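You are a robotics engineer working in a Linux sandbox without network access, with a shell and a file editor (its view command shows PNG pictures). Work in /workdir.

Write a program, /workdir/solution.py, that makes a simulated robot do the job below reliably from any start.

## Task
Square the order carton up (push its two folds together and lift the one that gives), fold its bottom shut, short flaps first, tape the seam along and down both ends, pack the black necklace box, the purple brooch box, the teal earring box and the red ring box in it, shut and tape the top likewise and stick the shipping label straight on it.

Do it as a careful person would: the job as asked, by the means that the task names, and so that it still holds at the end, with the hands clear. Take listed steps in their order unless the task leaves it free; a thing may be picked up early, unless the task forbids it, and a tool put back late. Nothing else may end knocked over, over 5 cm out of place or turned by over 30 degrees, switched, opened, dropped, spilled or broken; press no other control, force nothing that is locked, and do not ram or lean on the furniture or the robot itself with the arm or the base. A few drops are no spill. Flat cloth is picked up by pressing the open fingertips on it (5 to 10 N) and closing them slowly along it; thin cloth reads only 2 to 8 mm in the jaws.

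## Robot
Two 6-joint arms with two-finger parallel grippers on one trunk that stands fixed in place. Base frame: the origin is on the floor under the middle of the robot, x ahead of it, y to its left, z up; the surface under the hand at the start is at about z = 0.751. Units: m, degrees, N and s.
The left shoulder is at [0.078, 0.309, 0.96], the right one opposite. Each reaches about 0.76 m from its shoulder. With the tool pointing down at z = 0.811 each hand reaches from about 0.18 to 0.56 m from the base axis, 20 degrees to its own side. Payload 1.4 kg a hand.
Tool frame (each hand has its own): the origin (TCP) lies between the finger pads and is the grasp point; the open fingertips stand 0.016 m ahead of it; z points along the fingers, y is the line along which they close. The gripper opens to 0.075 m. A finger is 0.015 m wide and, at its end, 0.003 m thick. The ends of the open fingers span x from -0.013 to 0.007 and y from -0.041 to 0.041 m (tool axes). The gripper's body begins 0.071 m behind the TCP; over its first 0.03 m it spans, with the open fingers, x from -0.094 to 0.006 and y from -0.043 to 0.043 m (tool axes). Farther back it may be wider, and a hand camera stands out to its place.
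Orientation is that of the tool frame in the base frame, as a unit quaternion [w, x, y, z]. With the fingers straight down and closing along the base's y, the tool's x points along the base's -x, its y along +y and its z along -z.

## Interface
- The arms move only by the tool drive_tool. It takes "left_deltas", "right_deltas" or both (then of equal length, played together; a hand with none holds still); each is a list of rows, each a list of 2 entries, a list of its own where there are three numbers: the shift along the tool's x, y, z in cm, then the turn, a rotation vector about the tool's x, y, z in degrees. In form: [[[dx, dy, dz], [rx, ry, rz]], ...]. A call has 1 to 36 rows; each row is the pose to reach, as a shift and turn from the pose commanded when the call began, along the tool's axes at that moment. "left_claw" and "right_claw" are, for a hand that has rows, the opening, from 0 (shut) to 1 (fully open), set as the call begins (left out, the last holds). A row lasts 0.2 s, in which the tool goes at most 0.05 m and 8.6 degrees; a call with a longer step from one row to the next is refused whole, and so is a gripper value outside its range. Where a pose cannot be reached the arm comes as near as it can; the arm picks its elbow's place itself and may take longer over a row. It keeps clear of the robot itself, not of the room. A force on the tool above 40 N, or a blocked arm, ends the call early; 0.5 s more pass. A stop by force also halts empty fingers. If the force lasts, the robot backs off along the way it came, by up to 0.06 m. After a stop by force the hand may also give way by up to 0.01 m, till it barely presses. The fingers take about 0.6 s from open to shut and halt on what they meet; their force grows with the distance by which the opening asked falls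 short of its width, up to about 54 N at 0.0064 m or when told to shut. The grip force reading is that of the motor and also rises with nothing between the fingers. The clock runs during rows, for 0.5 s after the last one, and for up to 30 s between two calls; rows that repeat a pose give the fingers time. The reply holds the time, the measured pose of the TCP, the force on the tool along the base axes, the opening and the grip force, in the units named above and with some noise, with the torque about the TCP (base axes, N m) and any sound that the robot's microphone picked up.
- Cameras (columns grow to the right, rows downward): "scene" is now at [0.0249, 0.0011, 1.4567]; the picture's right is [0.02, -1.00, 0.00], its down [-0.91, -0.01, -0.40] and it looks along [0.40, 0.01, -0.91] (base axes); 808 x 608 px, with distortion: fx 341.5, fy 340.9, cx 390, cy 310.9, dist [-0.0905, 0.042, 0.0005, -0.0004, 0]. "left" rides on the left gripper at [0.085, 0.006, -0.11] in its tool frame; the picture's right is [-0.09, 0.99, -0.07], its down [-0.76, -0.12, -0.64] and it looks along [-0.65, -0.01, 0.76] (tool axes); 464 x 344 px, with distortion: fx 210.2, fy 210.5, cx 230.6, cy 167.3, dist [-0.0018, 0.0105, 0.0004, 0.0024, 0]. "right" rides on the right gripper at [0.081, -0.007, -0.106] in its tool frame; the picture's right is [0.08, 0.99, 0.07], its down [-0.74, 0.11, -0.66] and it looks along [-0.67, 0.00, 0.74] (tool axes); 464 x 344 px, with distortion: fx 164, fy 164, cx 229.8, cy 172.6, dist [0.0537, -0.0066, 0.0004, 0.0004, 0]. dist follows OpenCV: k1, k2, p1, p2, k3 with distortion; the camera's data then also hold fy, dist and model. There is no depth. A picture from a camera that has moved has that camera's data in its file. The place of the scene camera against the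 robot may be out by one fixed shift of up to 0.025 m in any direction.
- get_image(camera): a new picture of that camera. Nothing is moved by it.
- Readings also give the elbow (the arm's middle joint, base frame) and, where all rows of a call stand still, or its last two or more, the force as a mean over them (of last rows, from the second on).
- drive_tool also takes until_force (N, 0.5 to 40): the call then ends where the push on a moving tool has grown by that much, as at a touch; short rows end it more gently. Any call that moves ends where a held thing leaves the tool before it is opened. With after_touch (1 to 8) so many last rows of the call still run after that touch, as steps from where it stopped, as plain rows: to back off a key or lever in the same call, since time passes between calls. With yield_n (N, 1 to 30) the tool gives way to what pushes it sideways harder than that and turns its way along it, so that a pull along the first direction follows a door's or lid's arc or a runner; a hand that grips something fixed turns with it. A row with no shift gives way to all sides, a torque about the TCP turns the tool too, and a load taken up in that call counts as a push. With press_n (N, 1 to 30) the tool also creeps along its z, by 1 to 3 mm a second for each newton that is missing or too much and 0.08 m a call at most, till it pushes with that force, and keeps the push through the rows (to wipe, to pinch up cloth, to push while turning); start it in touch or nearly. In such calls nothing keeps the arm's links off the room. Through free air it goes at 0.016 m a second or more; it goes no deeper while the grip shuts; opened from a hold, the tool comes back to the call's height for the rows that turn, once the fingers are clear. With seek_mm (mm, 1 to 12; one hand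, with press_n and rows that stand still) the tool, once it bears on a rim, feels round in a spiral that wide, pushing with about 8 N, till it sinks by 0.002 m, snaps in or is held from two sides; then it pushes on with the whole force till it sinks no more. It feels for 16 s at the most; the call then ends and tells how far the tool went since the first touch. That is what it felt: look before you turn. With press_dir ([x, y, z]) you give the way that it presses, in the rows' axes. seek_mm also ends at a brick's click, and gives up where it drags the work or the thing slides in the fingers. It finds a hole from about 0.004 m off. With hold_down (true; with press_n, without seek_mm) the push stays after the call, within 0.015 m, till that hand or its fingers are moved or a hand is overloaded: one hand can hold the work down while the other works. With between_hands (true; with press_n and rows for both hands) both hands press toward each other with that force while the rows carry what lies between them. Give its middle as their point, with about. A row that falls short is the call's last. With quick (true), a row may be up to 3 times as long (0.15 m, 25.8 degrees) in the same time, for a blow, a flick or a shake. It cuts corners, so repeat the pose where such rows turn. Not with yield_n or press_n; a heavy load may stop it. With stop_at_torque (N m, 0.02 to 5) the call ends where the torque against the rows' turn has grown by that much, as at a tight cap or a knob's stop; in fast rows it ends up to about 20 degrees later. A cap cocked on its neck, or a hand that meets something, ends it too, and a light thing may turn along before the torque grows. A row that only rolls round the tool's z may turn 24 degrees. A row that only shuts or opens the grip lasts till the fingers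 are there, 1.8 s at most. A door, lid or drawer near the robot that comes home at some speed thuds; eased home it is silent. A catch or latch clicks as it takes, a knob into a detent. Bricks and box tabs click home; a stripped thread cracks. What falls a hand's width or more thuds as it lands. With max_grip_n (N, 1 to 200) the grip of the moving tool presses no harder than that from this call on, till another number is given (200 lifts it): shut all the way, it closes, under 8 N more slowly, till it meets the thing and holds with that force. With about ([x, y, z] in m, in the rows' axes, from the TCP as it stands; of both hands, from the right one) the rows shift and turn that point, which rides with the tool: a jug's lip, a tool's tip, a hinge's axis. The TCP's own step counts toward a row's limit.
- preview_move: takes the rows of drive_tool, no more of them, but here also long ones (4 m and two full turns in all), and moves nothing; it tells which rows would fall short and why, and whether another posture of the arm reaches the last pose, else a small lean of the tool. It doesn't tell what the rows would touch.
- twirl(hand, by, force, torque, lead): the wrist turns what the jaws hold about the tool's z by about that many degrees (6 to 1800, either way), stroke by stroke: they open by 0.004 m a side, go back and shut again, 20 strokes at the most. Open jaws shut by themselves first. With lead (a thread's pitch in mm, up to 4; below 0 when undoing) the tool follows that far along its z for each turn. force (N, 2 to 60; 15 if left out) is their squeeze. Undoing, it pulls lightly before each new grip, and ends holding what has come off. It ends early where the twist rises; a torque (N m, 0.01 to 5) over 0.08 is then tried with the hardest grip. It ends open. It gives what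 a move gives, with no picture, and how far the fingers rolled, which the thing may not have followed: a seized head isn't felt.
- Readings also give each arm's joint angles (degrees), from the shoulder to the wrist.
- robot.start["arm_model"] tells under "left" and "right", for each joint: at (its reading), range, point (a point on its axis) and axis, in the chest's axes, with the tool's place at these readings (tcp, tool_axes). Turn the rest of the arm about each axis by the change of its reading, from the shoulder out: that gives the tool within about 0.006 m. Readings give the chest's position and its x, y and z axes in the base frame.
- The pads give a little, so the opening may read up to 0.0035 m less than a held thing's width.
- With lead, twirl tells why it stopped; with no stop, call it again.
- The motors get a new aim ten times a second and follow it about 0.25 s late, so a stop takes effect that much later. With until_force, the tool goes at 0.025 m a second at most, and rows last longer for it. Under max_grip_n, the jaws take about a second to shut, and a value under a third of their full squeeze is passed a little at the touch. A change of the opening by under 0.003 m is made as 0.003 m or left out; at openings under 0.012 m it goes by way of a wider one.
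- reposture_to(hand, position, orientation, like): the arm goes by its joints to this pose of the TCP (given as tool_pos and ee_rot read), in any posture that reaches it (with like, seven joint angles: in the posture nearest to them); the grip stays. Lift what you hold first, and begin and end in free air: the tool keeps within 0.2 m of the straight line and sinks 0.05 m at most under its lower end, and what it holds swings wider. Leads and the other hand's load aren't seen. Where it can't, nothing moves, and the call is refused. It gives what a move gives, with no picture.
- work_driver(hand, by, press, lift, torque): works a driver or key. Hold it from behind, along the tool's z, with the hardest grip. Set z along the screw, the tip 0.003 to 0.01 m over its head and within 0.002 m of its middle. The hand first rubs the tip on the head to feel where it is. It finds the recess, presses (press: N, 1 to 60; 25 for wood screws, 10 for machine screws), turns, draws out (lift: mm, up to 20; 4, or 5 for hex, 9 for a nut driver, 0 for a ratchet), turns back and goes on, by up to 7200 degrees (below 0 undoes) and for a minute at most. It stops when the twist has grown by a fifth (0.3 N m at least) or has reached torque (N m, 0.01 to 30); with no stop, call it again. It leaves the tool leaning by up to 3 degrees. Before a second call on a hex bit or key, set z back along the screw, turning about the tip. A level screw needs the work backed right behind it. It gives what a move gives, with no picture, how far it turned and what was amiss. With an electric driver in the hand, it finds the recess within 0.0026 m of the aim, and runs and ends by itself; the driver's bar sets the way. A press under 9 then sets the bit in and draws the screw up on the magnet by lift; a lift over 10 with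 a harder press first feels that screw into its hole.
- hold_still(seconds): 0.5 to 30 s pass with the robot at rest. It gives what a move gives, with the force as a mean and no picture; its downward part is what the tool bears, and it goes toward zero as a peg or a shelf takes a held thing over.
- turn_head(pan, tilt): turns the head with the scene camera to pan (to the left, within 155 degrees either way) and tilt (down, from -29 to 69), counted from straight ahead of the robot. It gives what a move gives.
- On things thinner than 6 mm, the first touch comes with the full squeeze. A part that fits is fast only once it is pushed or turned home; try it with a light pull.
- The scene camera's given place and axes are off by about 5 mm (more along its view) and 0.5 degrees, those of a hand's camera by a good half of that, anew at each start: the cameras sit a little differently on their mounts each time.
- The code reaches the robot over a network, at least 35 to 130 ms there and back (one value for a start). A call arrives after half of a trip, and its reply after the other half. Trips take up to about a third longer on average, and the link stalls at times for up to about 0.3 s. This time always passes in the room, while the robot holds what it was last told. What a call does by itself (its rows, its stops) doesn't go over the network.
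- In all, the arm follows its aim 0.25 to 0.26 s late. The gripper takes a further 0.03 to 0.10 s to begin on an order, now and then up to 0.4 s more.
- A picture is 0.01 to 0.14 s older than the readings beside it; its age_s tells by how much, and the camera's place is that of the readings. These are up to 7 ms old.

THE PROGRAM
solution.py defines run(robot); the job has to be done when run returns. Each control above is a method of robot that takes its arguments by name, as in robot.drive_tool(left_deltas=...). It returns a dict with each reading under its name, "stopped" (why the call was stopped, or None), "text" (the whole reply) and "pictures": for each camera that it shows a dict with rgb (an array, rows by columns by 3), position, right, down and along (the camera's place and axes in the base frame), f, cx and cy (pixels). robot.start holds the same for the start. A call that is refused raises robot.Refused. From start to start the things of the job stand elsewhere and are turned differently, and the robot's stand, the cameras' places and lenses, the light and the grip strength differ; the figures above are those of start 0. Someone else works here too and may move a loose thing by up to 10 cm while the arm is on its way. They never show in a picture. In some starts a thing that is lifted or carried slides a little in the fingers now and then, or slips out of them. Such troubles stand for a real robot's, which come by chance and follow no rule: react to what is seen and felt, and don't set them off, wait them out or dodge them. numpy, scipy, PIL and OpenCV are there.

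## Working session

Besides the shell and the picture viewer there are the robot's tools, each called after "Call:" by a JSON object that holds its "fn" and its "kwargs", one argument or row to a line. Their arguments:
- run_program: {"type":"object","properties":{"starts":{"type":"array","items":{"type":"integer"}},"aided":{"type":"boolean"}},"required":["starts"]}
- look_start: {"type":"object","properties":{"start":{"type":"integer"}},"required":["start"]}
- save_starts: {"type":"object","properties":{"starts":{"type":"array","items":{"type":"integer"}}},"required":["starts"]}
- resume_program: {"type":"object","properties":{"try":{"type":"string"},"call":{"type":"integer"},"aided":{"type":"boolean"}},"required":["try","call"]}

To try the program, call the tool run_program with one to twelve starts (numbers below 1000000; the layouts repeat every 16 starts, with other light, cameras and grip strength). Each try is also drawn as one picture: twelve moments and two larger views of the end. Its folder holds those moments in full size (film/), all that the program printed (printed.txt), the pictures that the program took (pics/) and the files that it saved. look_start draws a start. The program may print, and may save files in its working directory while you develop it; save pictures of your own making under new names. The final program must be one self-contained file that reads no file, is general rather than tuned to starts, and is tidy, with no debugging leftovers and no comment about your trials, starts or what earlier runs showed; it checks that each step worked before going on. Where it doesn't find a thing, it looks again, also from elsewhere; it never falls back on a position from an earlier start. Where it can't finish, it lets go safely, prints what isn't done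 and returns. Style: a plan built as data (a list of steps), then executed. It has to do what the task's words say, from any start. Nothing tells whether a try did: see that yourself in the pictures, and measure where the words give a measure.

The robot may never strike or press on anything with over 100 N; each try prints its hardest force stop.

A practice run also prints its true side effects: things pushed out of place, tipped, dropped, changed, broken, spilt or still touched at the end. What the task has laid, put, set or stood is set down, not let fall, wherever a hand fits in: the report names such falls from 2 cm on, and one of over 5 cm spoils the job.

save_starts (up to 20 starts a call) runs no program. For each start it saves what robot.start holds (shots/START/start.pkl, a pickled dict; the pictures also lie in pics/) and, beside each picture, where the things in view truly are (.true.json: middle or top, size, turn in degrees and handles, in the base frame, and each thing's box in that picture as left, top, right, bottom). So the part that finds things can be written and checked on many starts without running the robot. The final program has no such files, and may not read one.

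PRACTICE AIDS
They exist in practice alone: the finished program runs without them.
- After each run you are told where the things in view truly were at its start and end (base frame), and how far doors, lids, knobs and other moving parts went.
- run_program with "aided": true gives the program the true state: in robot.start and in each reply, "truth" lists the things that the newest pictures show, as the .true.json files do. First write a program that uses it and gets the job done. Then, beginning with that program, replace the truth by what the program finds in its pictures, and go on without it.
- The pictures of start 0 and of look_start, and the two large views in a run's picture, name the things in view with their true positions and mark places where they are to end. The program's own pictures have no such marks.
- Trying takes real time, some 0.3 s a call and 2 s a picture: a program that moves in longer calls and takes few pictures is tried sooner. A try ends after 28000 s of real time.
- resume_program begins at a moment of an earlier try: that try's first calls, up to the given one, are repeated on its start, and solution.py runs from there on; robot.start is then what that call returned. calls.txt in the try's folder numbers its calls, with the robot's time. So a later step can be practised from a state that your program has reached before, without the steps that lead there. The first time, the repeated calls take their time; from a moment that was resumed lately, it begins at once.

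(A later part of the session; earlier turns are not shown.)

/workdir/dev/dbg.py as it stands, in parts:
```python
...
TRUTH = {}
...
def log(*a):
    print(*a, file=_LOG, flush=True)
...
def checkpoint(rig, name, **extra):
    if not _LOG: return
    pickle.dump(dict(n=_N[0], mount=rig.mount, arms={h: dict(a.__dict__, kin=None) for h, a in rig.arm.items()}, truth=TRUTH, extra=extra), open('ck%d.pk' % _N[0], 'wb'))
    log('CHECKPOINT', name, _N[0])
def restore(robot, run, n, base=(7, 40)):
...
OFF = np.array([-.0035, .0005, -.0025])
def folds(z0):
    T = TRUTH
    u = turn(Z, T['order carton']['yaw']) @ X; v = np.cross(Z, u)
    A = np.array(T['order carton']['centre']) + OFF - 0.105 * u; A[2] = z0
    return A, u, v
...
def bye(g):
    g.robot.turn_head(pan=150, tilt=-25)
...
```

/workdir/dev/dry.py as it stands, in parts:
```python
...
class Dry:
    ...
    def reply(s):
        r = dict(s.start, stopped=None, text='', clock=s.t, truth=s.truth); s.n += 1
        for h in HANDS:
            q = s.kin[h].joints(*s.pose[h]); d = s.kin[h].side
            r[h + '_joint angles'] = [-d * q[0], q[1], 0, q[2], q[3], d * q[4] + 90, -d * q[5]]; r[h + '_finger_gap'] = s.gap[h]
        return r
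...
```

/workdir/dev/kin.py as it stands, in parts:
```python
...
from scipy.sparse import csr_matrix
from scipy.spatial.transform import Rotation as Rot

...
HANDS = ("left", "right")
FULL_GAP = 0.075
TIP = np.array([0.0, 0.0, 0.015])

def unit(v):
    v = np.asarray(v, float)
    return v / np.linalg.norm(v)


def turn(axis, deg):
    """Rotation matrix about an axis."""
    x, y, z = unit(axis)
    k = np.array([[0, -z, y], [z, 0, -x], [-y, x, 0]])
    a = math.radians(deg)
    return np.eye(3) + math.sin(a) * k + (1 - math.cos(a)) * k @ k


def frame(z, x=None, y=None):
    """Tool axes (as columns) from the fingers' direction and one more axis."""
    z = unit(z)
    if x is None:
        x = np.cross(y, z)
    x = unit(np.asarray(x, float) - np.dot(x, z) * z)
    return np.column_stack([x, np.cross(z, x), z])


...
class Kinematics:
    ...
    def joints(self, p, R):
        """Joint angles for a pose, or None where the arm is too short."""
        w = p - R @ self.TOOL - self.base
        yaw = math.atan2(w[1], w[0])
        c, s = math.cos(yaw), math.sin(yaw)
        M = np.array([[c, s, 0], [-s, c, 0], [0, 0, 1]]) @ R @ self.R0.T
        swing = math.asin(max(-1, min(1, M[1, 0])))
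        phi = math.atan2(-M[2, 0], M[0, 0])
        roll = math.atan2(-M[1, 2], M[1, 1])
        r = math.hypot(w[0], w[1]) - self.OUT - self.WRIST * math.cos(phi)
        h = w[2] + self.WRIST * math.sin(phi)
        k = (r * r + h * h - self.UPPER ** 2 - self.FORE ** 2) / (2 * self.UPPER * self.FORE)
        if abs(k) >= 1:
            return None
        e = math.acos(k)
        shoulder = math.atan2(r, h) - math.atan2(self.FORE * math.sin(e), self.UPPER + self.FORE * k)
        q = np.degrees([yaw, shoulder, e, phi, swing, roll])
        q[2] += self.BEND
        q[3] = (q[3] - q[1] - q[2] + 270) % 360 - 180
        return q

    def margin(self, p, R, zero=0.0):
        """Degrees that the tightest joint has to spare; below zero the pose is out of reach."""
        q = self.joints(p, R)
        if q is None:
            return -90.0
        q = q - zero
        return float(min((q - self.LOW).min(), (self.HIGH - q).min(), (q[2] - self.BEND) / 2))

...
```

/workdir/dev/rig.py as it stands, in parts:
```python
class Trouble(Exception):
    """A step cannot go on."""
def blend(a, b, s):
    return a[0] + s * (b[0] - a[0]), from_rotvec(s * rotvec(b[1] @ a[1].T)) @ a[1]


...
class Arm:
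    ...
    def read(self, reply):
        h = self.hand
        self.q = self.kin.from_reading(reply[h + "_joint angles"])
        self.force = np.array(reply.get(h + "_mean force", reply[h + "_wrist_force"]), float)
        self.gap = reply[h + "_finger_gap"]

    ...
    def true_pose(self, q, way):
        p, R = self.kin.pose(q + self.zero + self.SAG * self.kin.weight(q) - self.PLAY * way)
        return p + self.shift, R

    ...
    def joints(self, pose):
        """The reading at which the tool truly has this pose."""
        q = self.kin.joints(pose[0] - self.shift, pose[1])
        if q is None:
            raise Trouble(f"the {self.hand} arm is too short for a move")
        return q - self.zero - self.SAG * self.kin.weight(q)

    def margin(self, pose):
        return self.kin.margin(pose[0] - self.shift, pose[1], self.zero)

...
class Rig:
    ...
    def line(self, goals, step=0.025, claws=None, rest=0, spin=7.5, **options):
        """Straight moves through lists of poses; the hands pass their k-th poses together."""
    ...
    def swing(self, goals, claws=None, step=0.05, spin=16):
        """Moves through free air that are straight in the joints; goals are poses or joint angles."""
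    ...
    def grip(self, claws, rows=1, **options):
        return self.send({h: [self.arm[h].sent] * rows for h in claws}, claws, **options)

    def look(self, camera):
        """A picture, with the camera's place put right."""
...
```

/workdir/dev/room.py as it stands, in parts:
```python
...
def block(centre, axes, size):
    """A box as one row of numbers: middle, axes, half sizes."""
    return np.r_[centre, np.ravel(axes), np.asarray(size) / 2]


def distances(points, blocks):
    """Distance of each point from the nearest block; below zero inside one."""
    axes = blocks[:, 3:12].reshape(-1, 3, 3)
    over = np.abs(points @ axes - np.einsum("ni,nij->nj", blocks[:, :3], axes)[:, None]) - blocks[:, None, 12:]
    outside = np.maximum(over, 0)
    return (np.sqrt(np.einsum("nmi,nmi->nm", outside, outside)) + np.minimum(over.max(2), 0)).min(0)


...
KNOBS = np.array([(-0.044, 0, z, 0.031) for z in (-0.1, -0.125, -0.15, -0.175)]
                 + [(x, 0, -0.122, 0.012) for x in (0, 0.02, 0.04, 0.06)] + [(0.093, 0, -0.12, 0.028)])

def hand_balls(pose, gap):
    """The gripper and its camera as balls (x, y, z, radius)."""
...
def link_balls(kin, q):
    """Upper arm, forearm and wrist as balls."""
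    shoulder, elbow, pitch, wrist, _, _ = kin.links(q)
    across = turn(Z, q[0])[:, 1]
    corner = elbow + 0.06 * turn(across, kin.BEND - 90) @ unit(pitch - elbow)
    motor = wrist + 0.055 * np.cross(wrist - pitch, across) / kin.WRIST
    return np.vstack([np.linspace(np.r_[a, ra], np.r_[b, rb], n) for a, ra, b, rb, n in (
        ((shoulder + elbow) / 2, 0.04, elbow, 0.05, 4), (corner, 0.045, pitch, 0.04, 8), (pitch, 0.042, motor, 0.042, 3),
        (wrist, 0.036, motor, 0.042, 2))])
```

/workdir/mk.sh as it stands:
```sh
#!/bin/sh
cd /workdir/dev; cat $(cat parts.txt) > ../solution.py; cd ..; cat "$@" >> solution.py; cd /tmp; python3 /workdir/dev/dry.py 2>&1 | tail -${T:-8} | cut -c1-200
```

View /workdir/v/m.png

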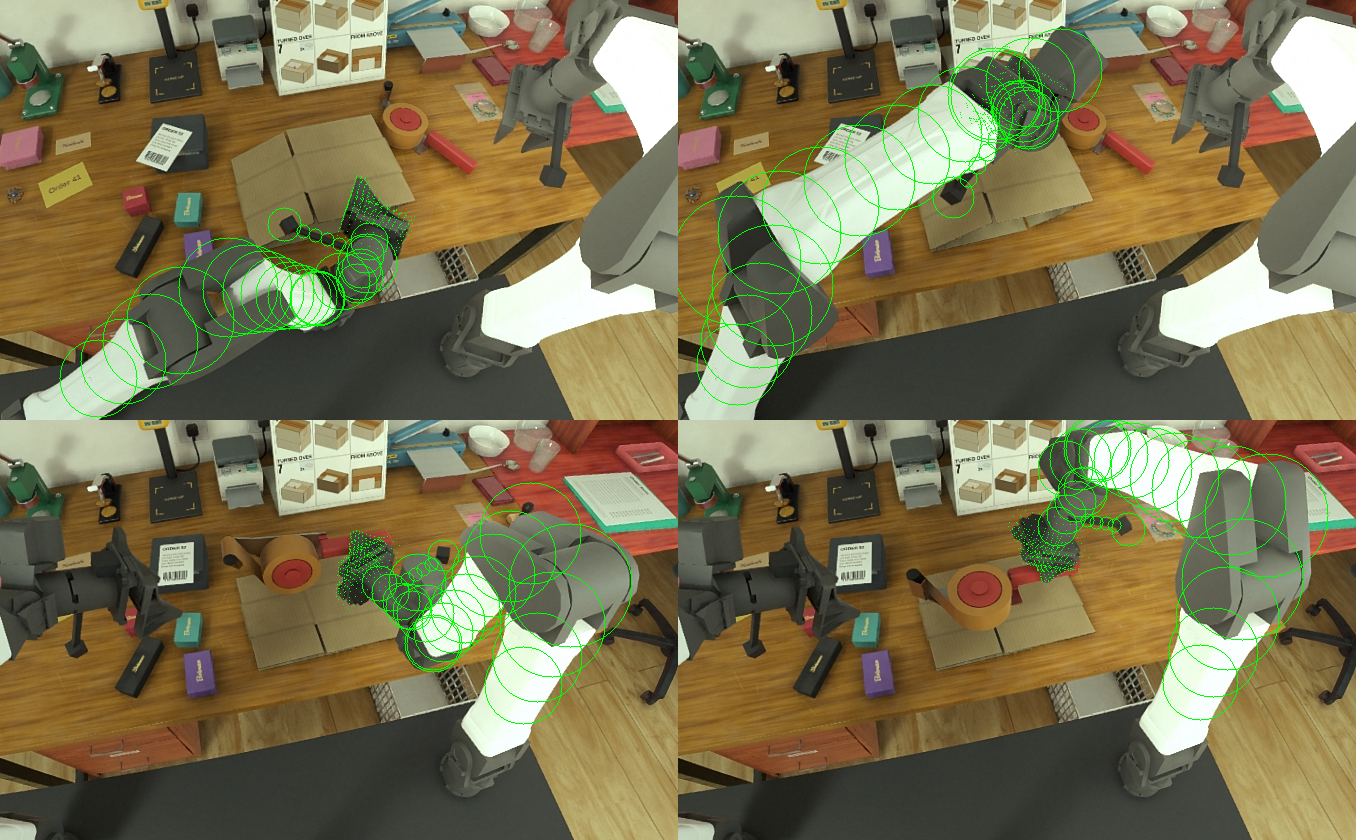

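```bash
cd /workdir && sed -i 's/(0.093, 0, -0.12, 0.028)/(0.095, 0, -0.123, 0.021)/' dev/room.py && cat >> dev/room.py <<'E'


def filled(blocks, spacing=0.025):
    """Points all over some blocks."""
    points = []
    for b in blocks:
        grid = np.meshgrid(*(np.linspace(-h, h, math.ceil(2 * h / spacing) + 1) if h > 0.002 else [0] for h in b[12:]))
        points.append(b[:3] + np.reshape(grid, (3, -1)).T @ b[3:12].reshape(3, 3).T)
    return np.vstack(points)


def tune(cost, usual, spread, rounds=7, batch=30):
    """The values near the usual ones for which a cost is least, and that cost."""
    usual, spread = np.array(usual, float), np.array(spread, float)
    dice = np.random.default_rng(0)
    tried = [(cost(usual), np.zeros(len(usual)))]
    width = np.full(len(usual), 1.2)
    for k in range(rounds if tried[0][0] > 0.02 else 0):
        for _ in range(batch if k else 2 * batch):
            x = tried[dice.integers(min(len(tried), 4)) if k else 0][1] + width * dice.standard_normal(len(usual))
            if k == 0 or 0.1 * x @ x < tried[3][0]:
                tried.append((cost(usual + x * spread) + 0.1 * x @ x, x))
        tried.sort(key=lambda t: t[0])
        width = 0.4 * width + 0.4 * np.std([x for _, x in tried[:6]], 0)
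    total, x = tried[0]
    return usual + x * spread, total - 0.1 * x @ x


class Room:
    """What stands around, and moves that keep clear of it."""

    def __init__(self, rig, level):
        self.rig, self.level = rig, level
        self.things = {"table": [block([0.9, 0, level - 0.1], np.eye(3), [1.6, 3, 0.2])],
                       "robot": [block([0.035, 0, 0.85], np.eye(3), [0.23, 0.85, 0.086]),
                                 block([-0.04, 0, 1.2], np.eye(3), [0.08, 0.08, 0.62]),
                                 block([0.02, 0, 1.46], np.eye(3), [0.14, 0.16, 0.12])]}
        self.load = {h: np.zeros((0, 3)) for h in HANDS}

    def blocks(self, skip=()):
        return np.vstack([b for name, b in self.things.items() if name not in skip])

    def carry(self, hand, name):
        """From now on a thing rides with a hand."""
        p, R = self.rig.arm[hand].pose
        self.load[hand] = (filled(self.things.pop(name)) - p) @ R

    def drop(self, hand):
        self.load[hand] = np.zeros((0, 3))

    def balls(self, hand, q, gap=None):
        arm = self.rig.arm[hand]
        p, R = pose = arm.true_pose(q, 0)
        load = self.load[hand] @ R.T + p
        return np.vstack([link_balls(arm.kin, q + arm.zero) + np.r_[arm.shift, 0], np.c_[load, np.zeros(len(load))],
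                          hand_balls(pose, arm.gap if gap is None else gap)])

    @staticmethod
    def between(a, b):
        """Clearance between two arms."""
        a, b = (s[(s[:, 3] > 0) | (np.arange(len(s)) % 3 == 0)] for s in (a, b))
        return (cdist(a[:, :3], b[:, :3]) - a[:, 3:] - b[:, 3]).min() - 0.012

    def other(self, hand):
        hand = HANDS[1 - HANDS.index(hand)]
        return self.balls(hand, self.rig.arm[hand].want)

    def squeeze(self, poses, gap, blocks, want=0.02, snug=None):
        """How awkward some hands' poses are: 0 with room and reach to spare, about 4 with none.

        The whole arm should keep `want` from the blocks; `snug` ones may be near the fingertips.
        """
        cost, shapes = 0.0, []
        for hand, pose in poses.items():
            arm = self.rig.arm[hand]
            spare = arm.margin(pose)
            cost += 4 * max(0, 1 - spare / 12) ** 2
            if spare <= 0:
                cost += 8
                continue
            balls = self.balls(hand, arm.joints(pose), gap[hand] if isinstance(gap, dict) else gap)
            shapes.append(balls)
            cost += 4 * max(0, 1 - (distances(balls[:, :3], blocks) - balls[:, 3]).min() / want) ** 2
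            if snug is not None:
                behind = np.clip(np.abs((balls[:, :3] - pose[0]) @ pose[1][:, 2] - TIP[2]) / 4 - 0.007, -0.005, 0.012)
                cost += 4 * max(0, (behind + balls[:, 3] - distances(balls[:, :3], snug)).max() / 0.012) ** 2
        if len(shapes) == 2:
            cost += 4 * max(0, 1 - self.between(*shapes) / 0.025) ** 2
        return cost

    def route(self, hand, goal, gap):
        """Joint angles to pass on a clear way to the goal."""
        arm, blocks, other = self.rig.arm[hand], self.blocks(), self.other(hand)

        def clearance(q):
            balls = self.balls(hand, q, gap)
            return min((distances(balls[:, :3], blocks) - balls[:, 3]).min(), self.between(balls, other))

        def length(a, b):
            return np.linalg.norm((a - b) * [0.008, 0.008, 0.007, 0.0045, 0.0035, 0.0025])

        ends = [(q, clearance(q) - 0.003) for q in (arm.want, goal)]

        def clear(a, b):
            n = 2 + int(length(a, b) / 0.025)
            for s in sorted(np.arange(1, n + 1), key=lambda i: -(i & -i) - n * (i == n)):
                q = a + (b - a) * s / n
                if clearance(q) < min(0.03, *(c + 0.1 * length(q, e) for e, c in ends)):
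                    return False
            return True

        if clear(arm.want, goal):
            return [goal]
        dice = np.random.default_rng(0)
        trees = [[arm.want]], [[goal]]
        found = []
        for k in range(1500):
            q = arm.want + dice.random() * (goal - arm.want) + [0, -8, -4, 0, 0, 0]
            q = np.clip(q + dice.standard_normal(6) * min(12 + k / 8, 35), arm.kin.LOW + 5, arm.kin.HIGH - 5)
            links = []
            for tree in trees:
                near = min(tree, key=lambda chain: length(chain[-1], q) + 0.05 * len(chain))
                for stop in (q, near[-1] + (q - near[-1]) * min(0.5, 0.08 / length(q, near[-1]))):
                    if stop[2] > 20 and clear(near[-1], stop):
                        tree.append(near + [stop])
                        links += [tree[-1]] if stop is q else []
                        break
            if len(links) == 2:
                found.append(links[0] + links[1][-2::-1])
                if len(found) == 5:
                    break
        if not found:
            raise Trouble(f"the {hand} arm finds no clear way")
        return min(found, key=lambda chain: sum(map(length, chain, chain[1:])))[1:]

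    def go(self, hand, goal, claw=None):
        """Through free air to a pose or to joint angles."""
        arm = self.rig.arm[hand]
        goal = arm.joints(goal) if isinstance(goal, tuple) else np.array(goal, float)
        gap = max(arm.gap, FULL_GAP * (claw or 0))
        for _ in range(2):
            step = 0.035 if len(self.load[hand]) else 0.05
            if not self.rig.swing({hand: self.route(hand, goal, gap)}, {} if claw is None else {hand: claw}, step):
                return
        raise Trouble(f"the {hand} arm was stopped on its way")


# ---------------------------------------------------------------- the things of the job

LENGTH, WIDTH, DEPTH, FLAP, CARD = 0.21, 0.145, 0.095, 0.073, 0.003


class Carton:
    """The carton's place and shape.

    Its x runs along the long walls and its z toward the end being worked on (end 0).
    Sides 0 and 2 are the long ones. Flap angles count inward from straight on.
    """

    def __init__(self, p, R, skew=90.0, flaps=0.0):
        self.p, self.R, self.skew = np.array(p, float), R, skew
        self.flaps = np.zeros((2, 4)) + flaps

    def corners(self):
        """The middles of the four creases between the walls; 0 and 2 are the two folds."""
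        u, d = self.R[:, 0] * LENGTH / 2, self.R @ turn(Z, self.skew)[:, 0] * WIDTH / 2
        return self.p + np.array([-u - d, u - d, u + d, d - u])

    def side(self, i):
        """The middle of a wall's inner face, the way it runs and the way out."""
        corners = self.corners()
        a, b = corners[i % 4], corners[(i + 1) % 4]
        along = unit(b - a)
        return (a + b) / 2, along, np.cross(along, self.R[:, 2])

    def hinge(self, i, end=0):
        middle, _, out = self.side(i)
        return middle + out * CARD / 2 + self.R[:, 2] * (1 - 2 * end) * (DEPTH / 2 - 0.0035 * (i % 2))

    def flap(self, i, end=0, angle=None):
        """The way from a flap's hinge to its free edge, and the way its outer face looks."""
        a = math.radians(self.flaps[end, i] if angle is None else angle)
        up, out = self.R[:, 2] * (1 - 2 * end), self.side(i)[2]
        return up * math.cos(a) - out * math.sin(a), up * math.sin(a) + out * math.cos(a)

    def blocks(self):
        """Four walls, the four flaps of end 0, the four of end 1."""
        walls, flaps = [], [[], []]
        for i in range(4):
            middle, along, out = self.side(i)
            span = (LENGTH, WIDTH)[i % 2]
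            walls.append(block(middle + out * CARD / 2, np.c_[along, self.R[:, 2], out], [span, DEPTH - 0.007 * (i % 2), CARD]))
            for end in (0, 1):
                run, face = self.flap(i, end)
                flaps[end].append(block(self.hinge(i, end) + run * FLAP / 2, np.c_[along, run, face], [span - 0.005, FLAP, CARD]))
        return np.array(walls + flaps[0] + flaps[1])


class Gun:
    """The tape gun. Its origin is the middle of the roll; x runs from the handle to the nose, z to the hub."""

    ROLLER, TEETH, HANDLE = np.array([0.1025, -0.0585, 0]), np.array([0.093, -0.033, 0]), np.array([-0.125, -0.025, 0])

    def __init__(self, p, R):
        self.p, self.R = p, R

    def at(self, local):
        return self.p + self.R @ local

    def blocks(self):
        return np.array([block(self.at(self.HANDLE), self.R, [0.135, 0.024, 0.04]),
                         block(self.at([0.072, -0.035, 0]), self.R @ turn(Z, -38), [0.1, 0.034, 0.058])]
                        + [block(self.p, self.R @ turn(Z, a), [0.105, 0.052, 0.058]) for a in (0, 45, 90, 135)])
E
python3 - <<'E'
s=open('/workdir/dev/kin.py').read()
s=s.replace("from scipy.spatial.transform","from scipy.spatial.distance import cdist\nfrom scipy.spatial.transform")
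s=s.replace('''        """Joint angles for a pose, or None where the arm is too short."""''','''        """Joint angles for a pose. Where the arm is too short, the elbow's is under BEND."""''')
s=s.replace('''        if abs(k) >= 1:
            return None
        e = math.acos(k)
''','''        e = math.acos(max(k, -1)) if k < 1 else 2 * (1 - k)
''')
s=s.replace('''        q = self.joints(p, R)
        if q is None:
            return -90.0
        q = q - zero
        return float(min((q - self.LOW).min(), (self.HIGH - q).min(), (q[2] - self.BEND) / 2))''','''        q = self.joints(p, R)
        return float(min((q - zero - self.LOW).min(), (self.HIGH - q + zero).min(), (q[2] - self.BEND) / 2 - 4))''')
s=s.replace('''def unit(v):''','''def cross(a, b):
    return np.array([a[1] * b[2] - a[2] * b[1], a[2] * b[0] - a[0] * b[2], a[0] * b[1] - a[1] * b[0]])


def unit(v):''').replace("np.cross(y, z)","cross(y, z)").replace("np.cross(z, x)","cross(z, x)").replace("np.cross(wrist","cross(wrist")
open('/workdir/dev/kin.py','w').write(s)
s=open('/workdir/dev/room.py').read().replace("np.cross(","cross("); open('/workdir/dev/room.py','w').write(s)
s=open('/workdir/dev/rig.py').read()
s=s.replace("        if q is None:\n            raise","        if q[2] < self.kin.BEND:\n            raise")
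open('/workdir/dev/rig.py','w').write(s)
E
cat >> dev/dbg.py <<'E'
def true_carton(g, work='bottom'):
    """carton from the truth in the last reply"""
    T = {t['name'][13:]: t for t in g.reply.get('truth') or TRUTH.values() if 'pivot' in t}
    names = ['front', 'right', 'back', 'left']; th = 90
    for n in ('left wall', 'right wall', 'back wall'):
        if n in T: th = T[n]['now'] if n[0] != 'b' else 180 - T[n]['now']
    m = Carton([0, 0, 0], np.eye(3), th); a, b, P, Q = [], [], [], []
    for i, s in enumerate(names):
        if s + ' wall' in T: a.append(Z); b.append(T[s + ' wall']['axis'])
        for e, en in enumerate(('bottom', 'top')):
            n = f'{s} {en} flap'
            m.flaps[e, i] = TRUTH.get('order carton ' + n, {'now': 0})['now']
            if n in T: a.append(m.side(i)[1] * (2 * e - 1)); b.append(T[n]['axis']); P.append(m.hinge(i, e)); Q.append(T[n]['pivot'])
    P, Q = np.array(P), np.array(Q)
    R = Rot.align_vectors(np.vstack([b, 10 * (Q - Q.mean(0))]), np.vstack([a, 10 * (P - P.mean(0))]))[0].as_matrix()
    p = Q.mean(0) - R @ P.mean(0) + OFF
    if work == 'bottom': return Carton(p, R, th, m.flaps)
    return Carton(p, R @ turn(X, 180), 180 - th, m.flaps[::-1][:, [2, 1, 0, 3]])
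def true_gun():
    t = TRUTH['red tape gun']; R = turn(Z, t['yaw'])
    return Gun(np.array(t['centre']) + OFF + R @ [0.039, 0.008, 0], R)
def true_room(g, z0):
    room = Room(g, z0)
    for n, t in TRUTH.items():
        if n.endswith(' box') or 'label' in n: room.things[n] = [block(np.array(t['centre']) + OFF, turn(Z, t['yaw']), t['size'])]
    if 'red tape gun' in TRUTH: room.things['gun'] = true_gun().blocks()
    room.things['back'] = [block([TRUTH['label feeder']['centre'][0] + 0.31, 0, z0 + 0.2], np.eye(3), [0.4, 2, 0.4])]
    return room
E
cat > dev/exp14.py <<'E'

def stand_up(g, room, c, place, yaw):
    L = g.arm['left']; z0 = room.level
    def local(x):
        s, b, pitch = x[:3]
        p = c.R.T @ (c.hinge(2) - c.p) + [s, 0, FLAP - 0.012]
        R = frame(turn(Y, -b) @ -Z, x=-X)
        return p, R, R @ turn(X, -pitch * np.sign(R[1, 1]) * -1)
    def ends(x):
        p, R, Rp = local(x); end = Carton([x[3], x[4], z0 + DEPTH / 2 + FLAP], turn(Z, x[5]), c.skew)
        grasp = c.p + c.R @ p, c.R @ Rp
        return (grasp[0] - 0.045 * c.R @ R[:, 2], grasp[1]), grasp, (end.p + end.R @ p, end.R @ R), end
    blocks = room.blocks(['carton']); rest = room.blocks(['carton', 'table'])
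    def cost(x):
        a, b, e, end = ends(x)
        return (sum(room.squeeze({'left': p}, 0.035, blocks) for p in (a, b, e, (e[0] + 0.04 * Z, e[1])))
                + 4 * max(0, 1 - distances(filled(end.blocks()[8:], 0.05), rest).min() / 0.04) ** 2)
    x, k = tune(cost, [-0.01, 35, 12, *place, yaw], [0.02, 8, 8, 0.03, 0.03, 15]); log('stand', x, k)
    a, b, e, end = ends(x); log('tool z', b[1][:, 2], L.joints(b), L.joints(e))
    room.go('left', a, 0.45)
    g.line({'left': b}, step=0.012); g.line({'left': (b[0] + 0.012 * Z, b[1])}, step=0.004, claws={'left': 0})
    g.look('scene')
    g.line({'left': [(b[0] + 0.15 * Z, blend(b, e, 0.3)[1]), (e[0] + 0.04 * Z, e[1])]})
    g.line({'left': e}, step=0.01); g.grip({'left': 0.4})
    g.line({'left': (e[0] - 0.05 * e[1][:, 2], e[1])})
    return end

def set_walls(g, room, c, top):
    u = c.R[:, 0]; A, _, C, _ = c.corners(); ang0 = math.degrees(math.atan2(*(C - A)[1::-1]))
    def state(th, ang):
        k = math.degrees(math.atan2(WIDTH * math.sin(math.radians(th)), LENGTH + WIDTH * math.cos(math.radians(th))))
        return Carton(c.p, turn(Z, ang - k), th, c.flaps)
    GAP = 0.024
    def poses(x, th, back=0):
        m = state(th, ang0); out = {}
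        for h, i, (yaw, down, z) in (('left', 0, x[:3]), ('right', 2, x[3:])):
            d = turn(Z, ang0 + 90 * i) @ X; t = turn(Z, yaw) @ d
            R = frame(t * math.cos(math.radians(down)) - Z * math.sin(math.radians(down)), x=-t - Z)
            depth = GAP / 2 / math.tan(math.radians(th / 2))
            out[h] = m.corners()[i] + z * Z + d * (0.002 - back) - R @ TIP, R
        return out, m
    blocks = room.blocks(['carton'])
    def cost(x):
        return sum(room.squeeze(p, GAP, blocks, snug=m.blocks()) for p, m in (poses(x, c.skew, 0.03), poses(x, c.skew), poses(x, 90), poses(x, top)))
    x, k = tune(cost, [0, 20, 0, 0, 25, 0], [15, 15, 0.01] * 2); log('walls', x, k)
def run(robot):
    g, ex = restore(robot, 17, 55); z0 = ex['z0']
    room = true_room(g, z0); c = true_carton(g); room.things['carton'] = c.blocks()
    t = time.time()
    c = stand_up(g, room, c, [0.42, -0.2], -60); room.things['carton'] = c.blocks(); log(time.time() - t)
    g.look('scene'); checkpoint(g, 'standing', z0=z0)
    set_walls(g, room, c, 140); log(time.time() - t)
    bye(g)
E
./mk.sh dev/exp14.py
```

```text
stand [ -0.022  54.642  27.447   0.374  -0.193 -59.447] 0.08408831553570861
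tool z [ 0.549 -0.698 -0.46 ] [-68.925  49.765 101.651 -36.99   13.859  82.05 ] [-53.     41.041  64.148  16.181  -6.613   3.836]
1.1286230087280273
walls [-25.064  17.674   0.016 -60.006  22.352   0.008] 7.39049018521518
4.048017501831055
dry ok: 10 calls, 13 s
```

```bash
cd /workdir && ls && cat dev/parts.txt && wc -l dev/*.py && cat mk.sh lg
```

```text
dev
lg
mk.sh
pics
runs
sh.py
shots
solution.py
start0
v
kin.py rig.py cam.py calib.py room.py dbg.py
   48 dev/ba.py
   35 dev/ba2.py
  115 dev/calib.py
  113 dev/cam.py
  126 dev/dbg.py
   32 dev/dry.py
   54 dev/exp1.py
   24 dev/exp10.py
   44 dev/exp11.py
   24 dev/exp12.py
   16 dev/exp13.py
   53 dev/exp14.py
   32 dev/exp2.py
   27 dev/exp3.py
   36 dev/exp4.py
   35 dev/exp5.py
   34 dev/exp6.py
   35 dev/exp7.py
   26 dev/exp8.py
   17 dev/exp9.py
  132 dev/kin.py
   52 dev/lib.py
   17 dev/mont.py
   48 dev/ref.py
  233 dev/rig.py
  266 dev/room.py
   28 dev/tcal.py
 1702 total
#!/bin/sh
cd /workdir/dev; cat $(cat parts.txt) > ../solution.py; cd ..; cat "$@" >> solution.py; cd /tmp; python3 /workdir/dev/dry.py 2>&1 | tail -${T:-8} | cut -c1-200
#!/bin/sh
d=$(ls -d /workdir/runs/*/ | tail -1); echo $d; cut -c1-${2:-260} $d/log.txt | tail -${1:-70}
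```

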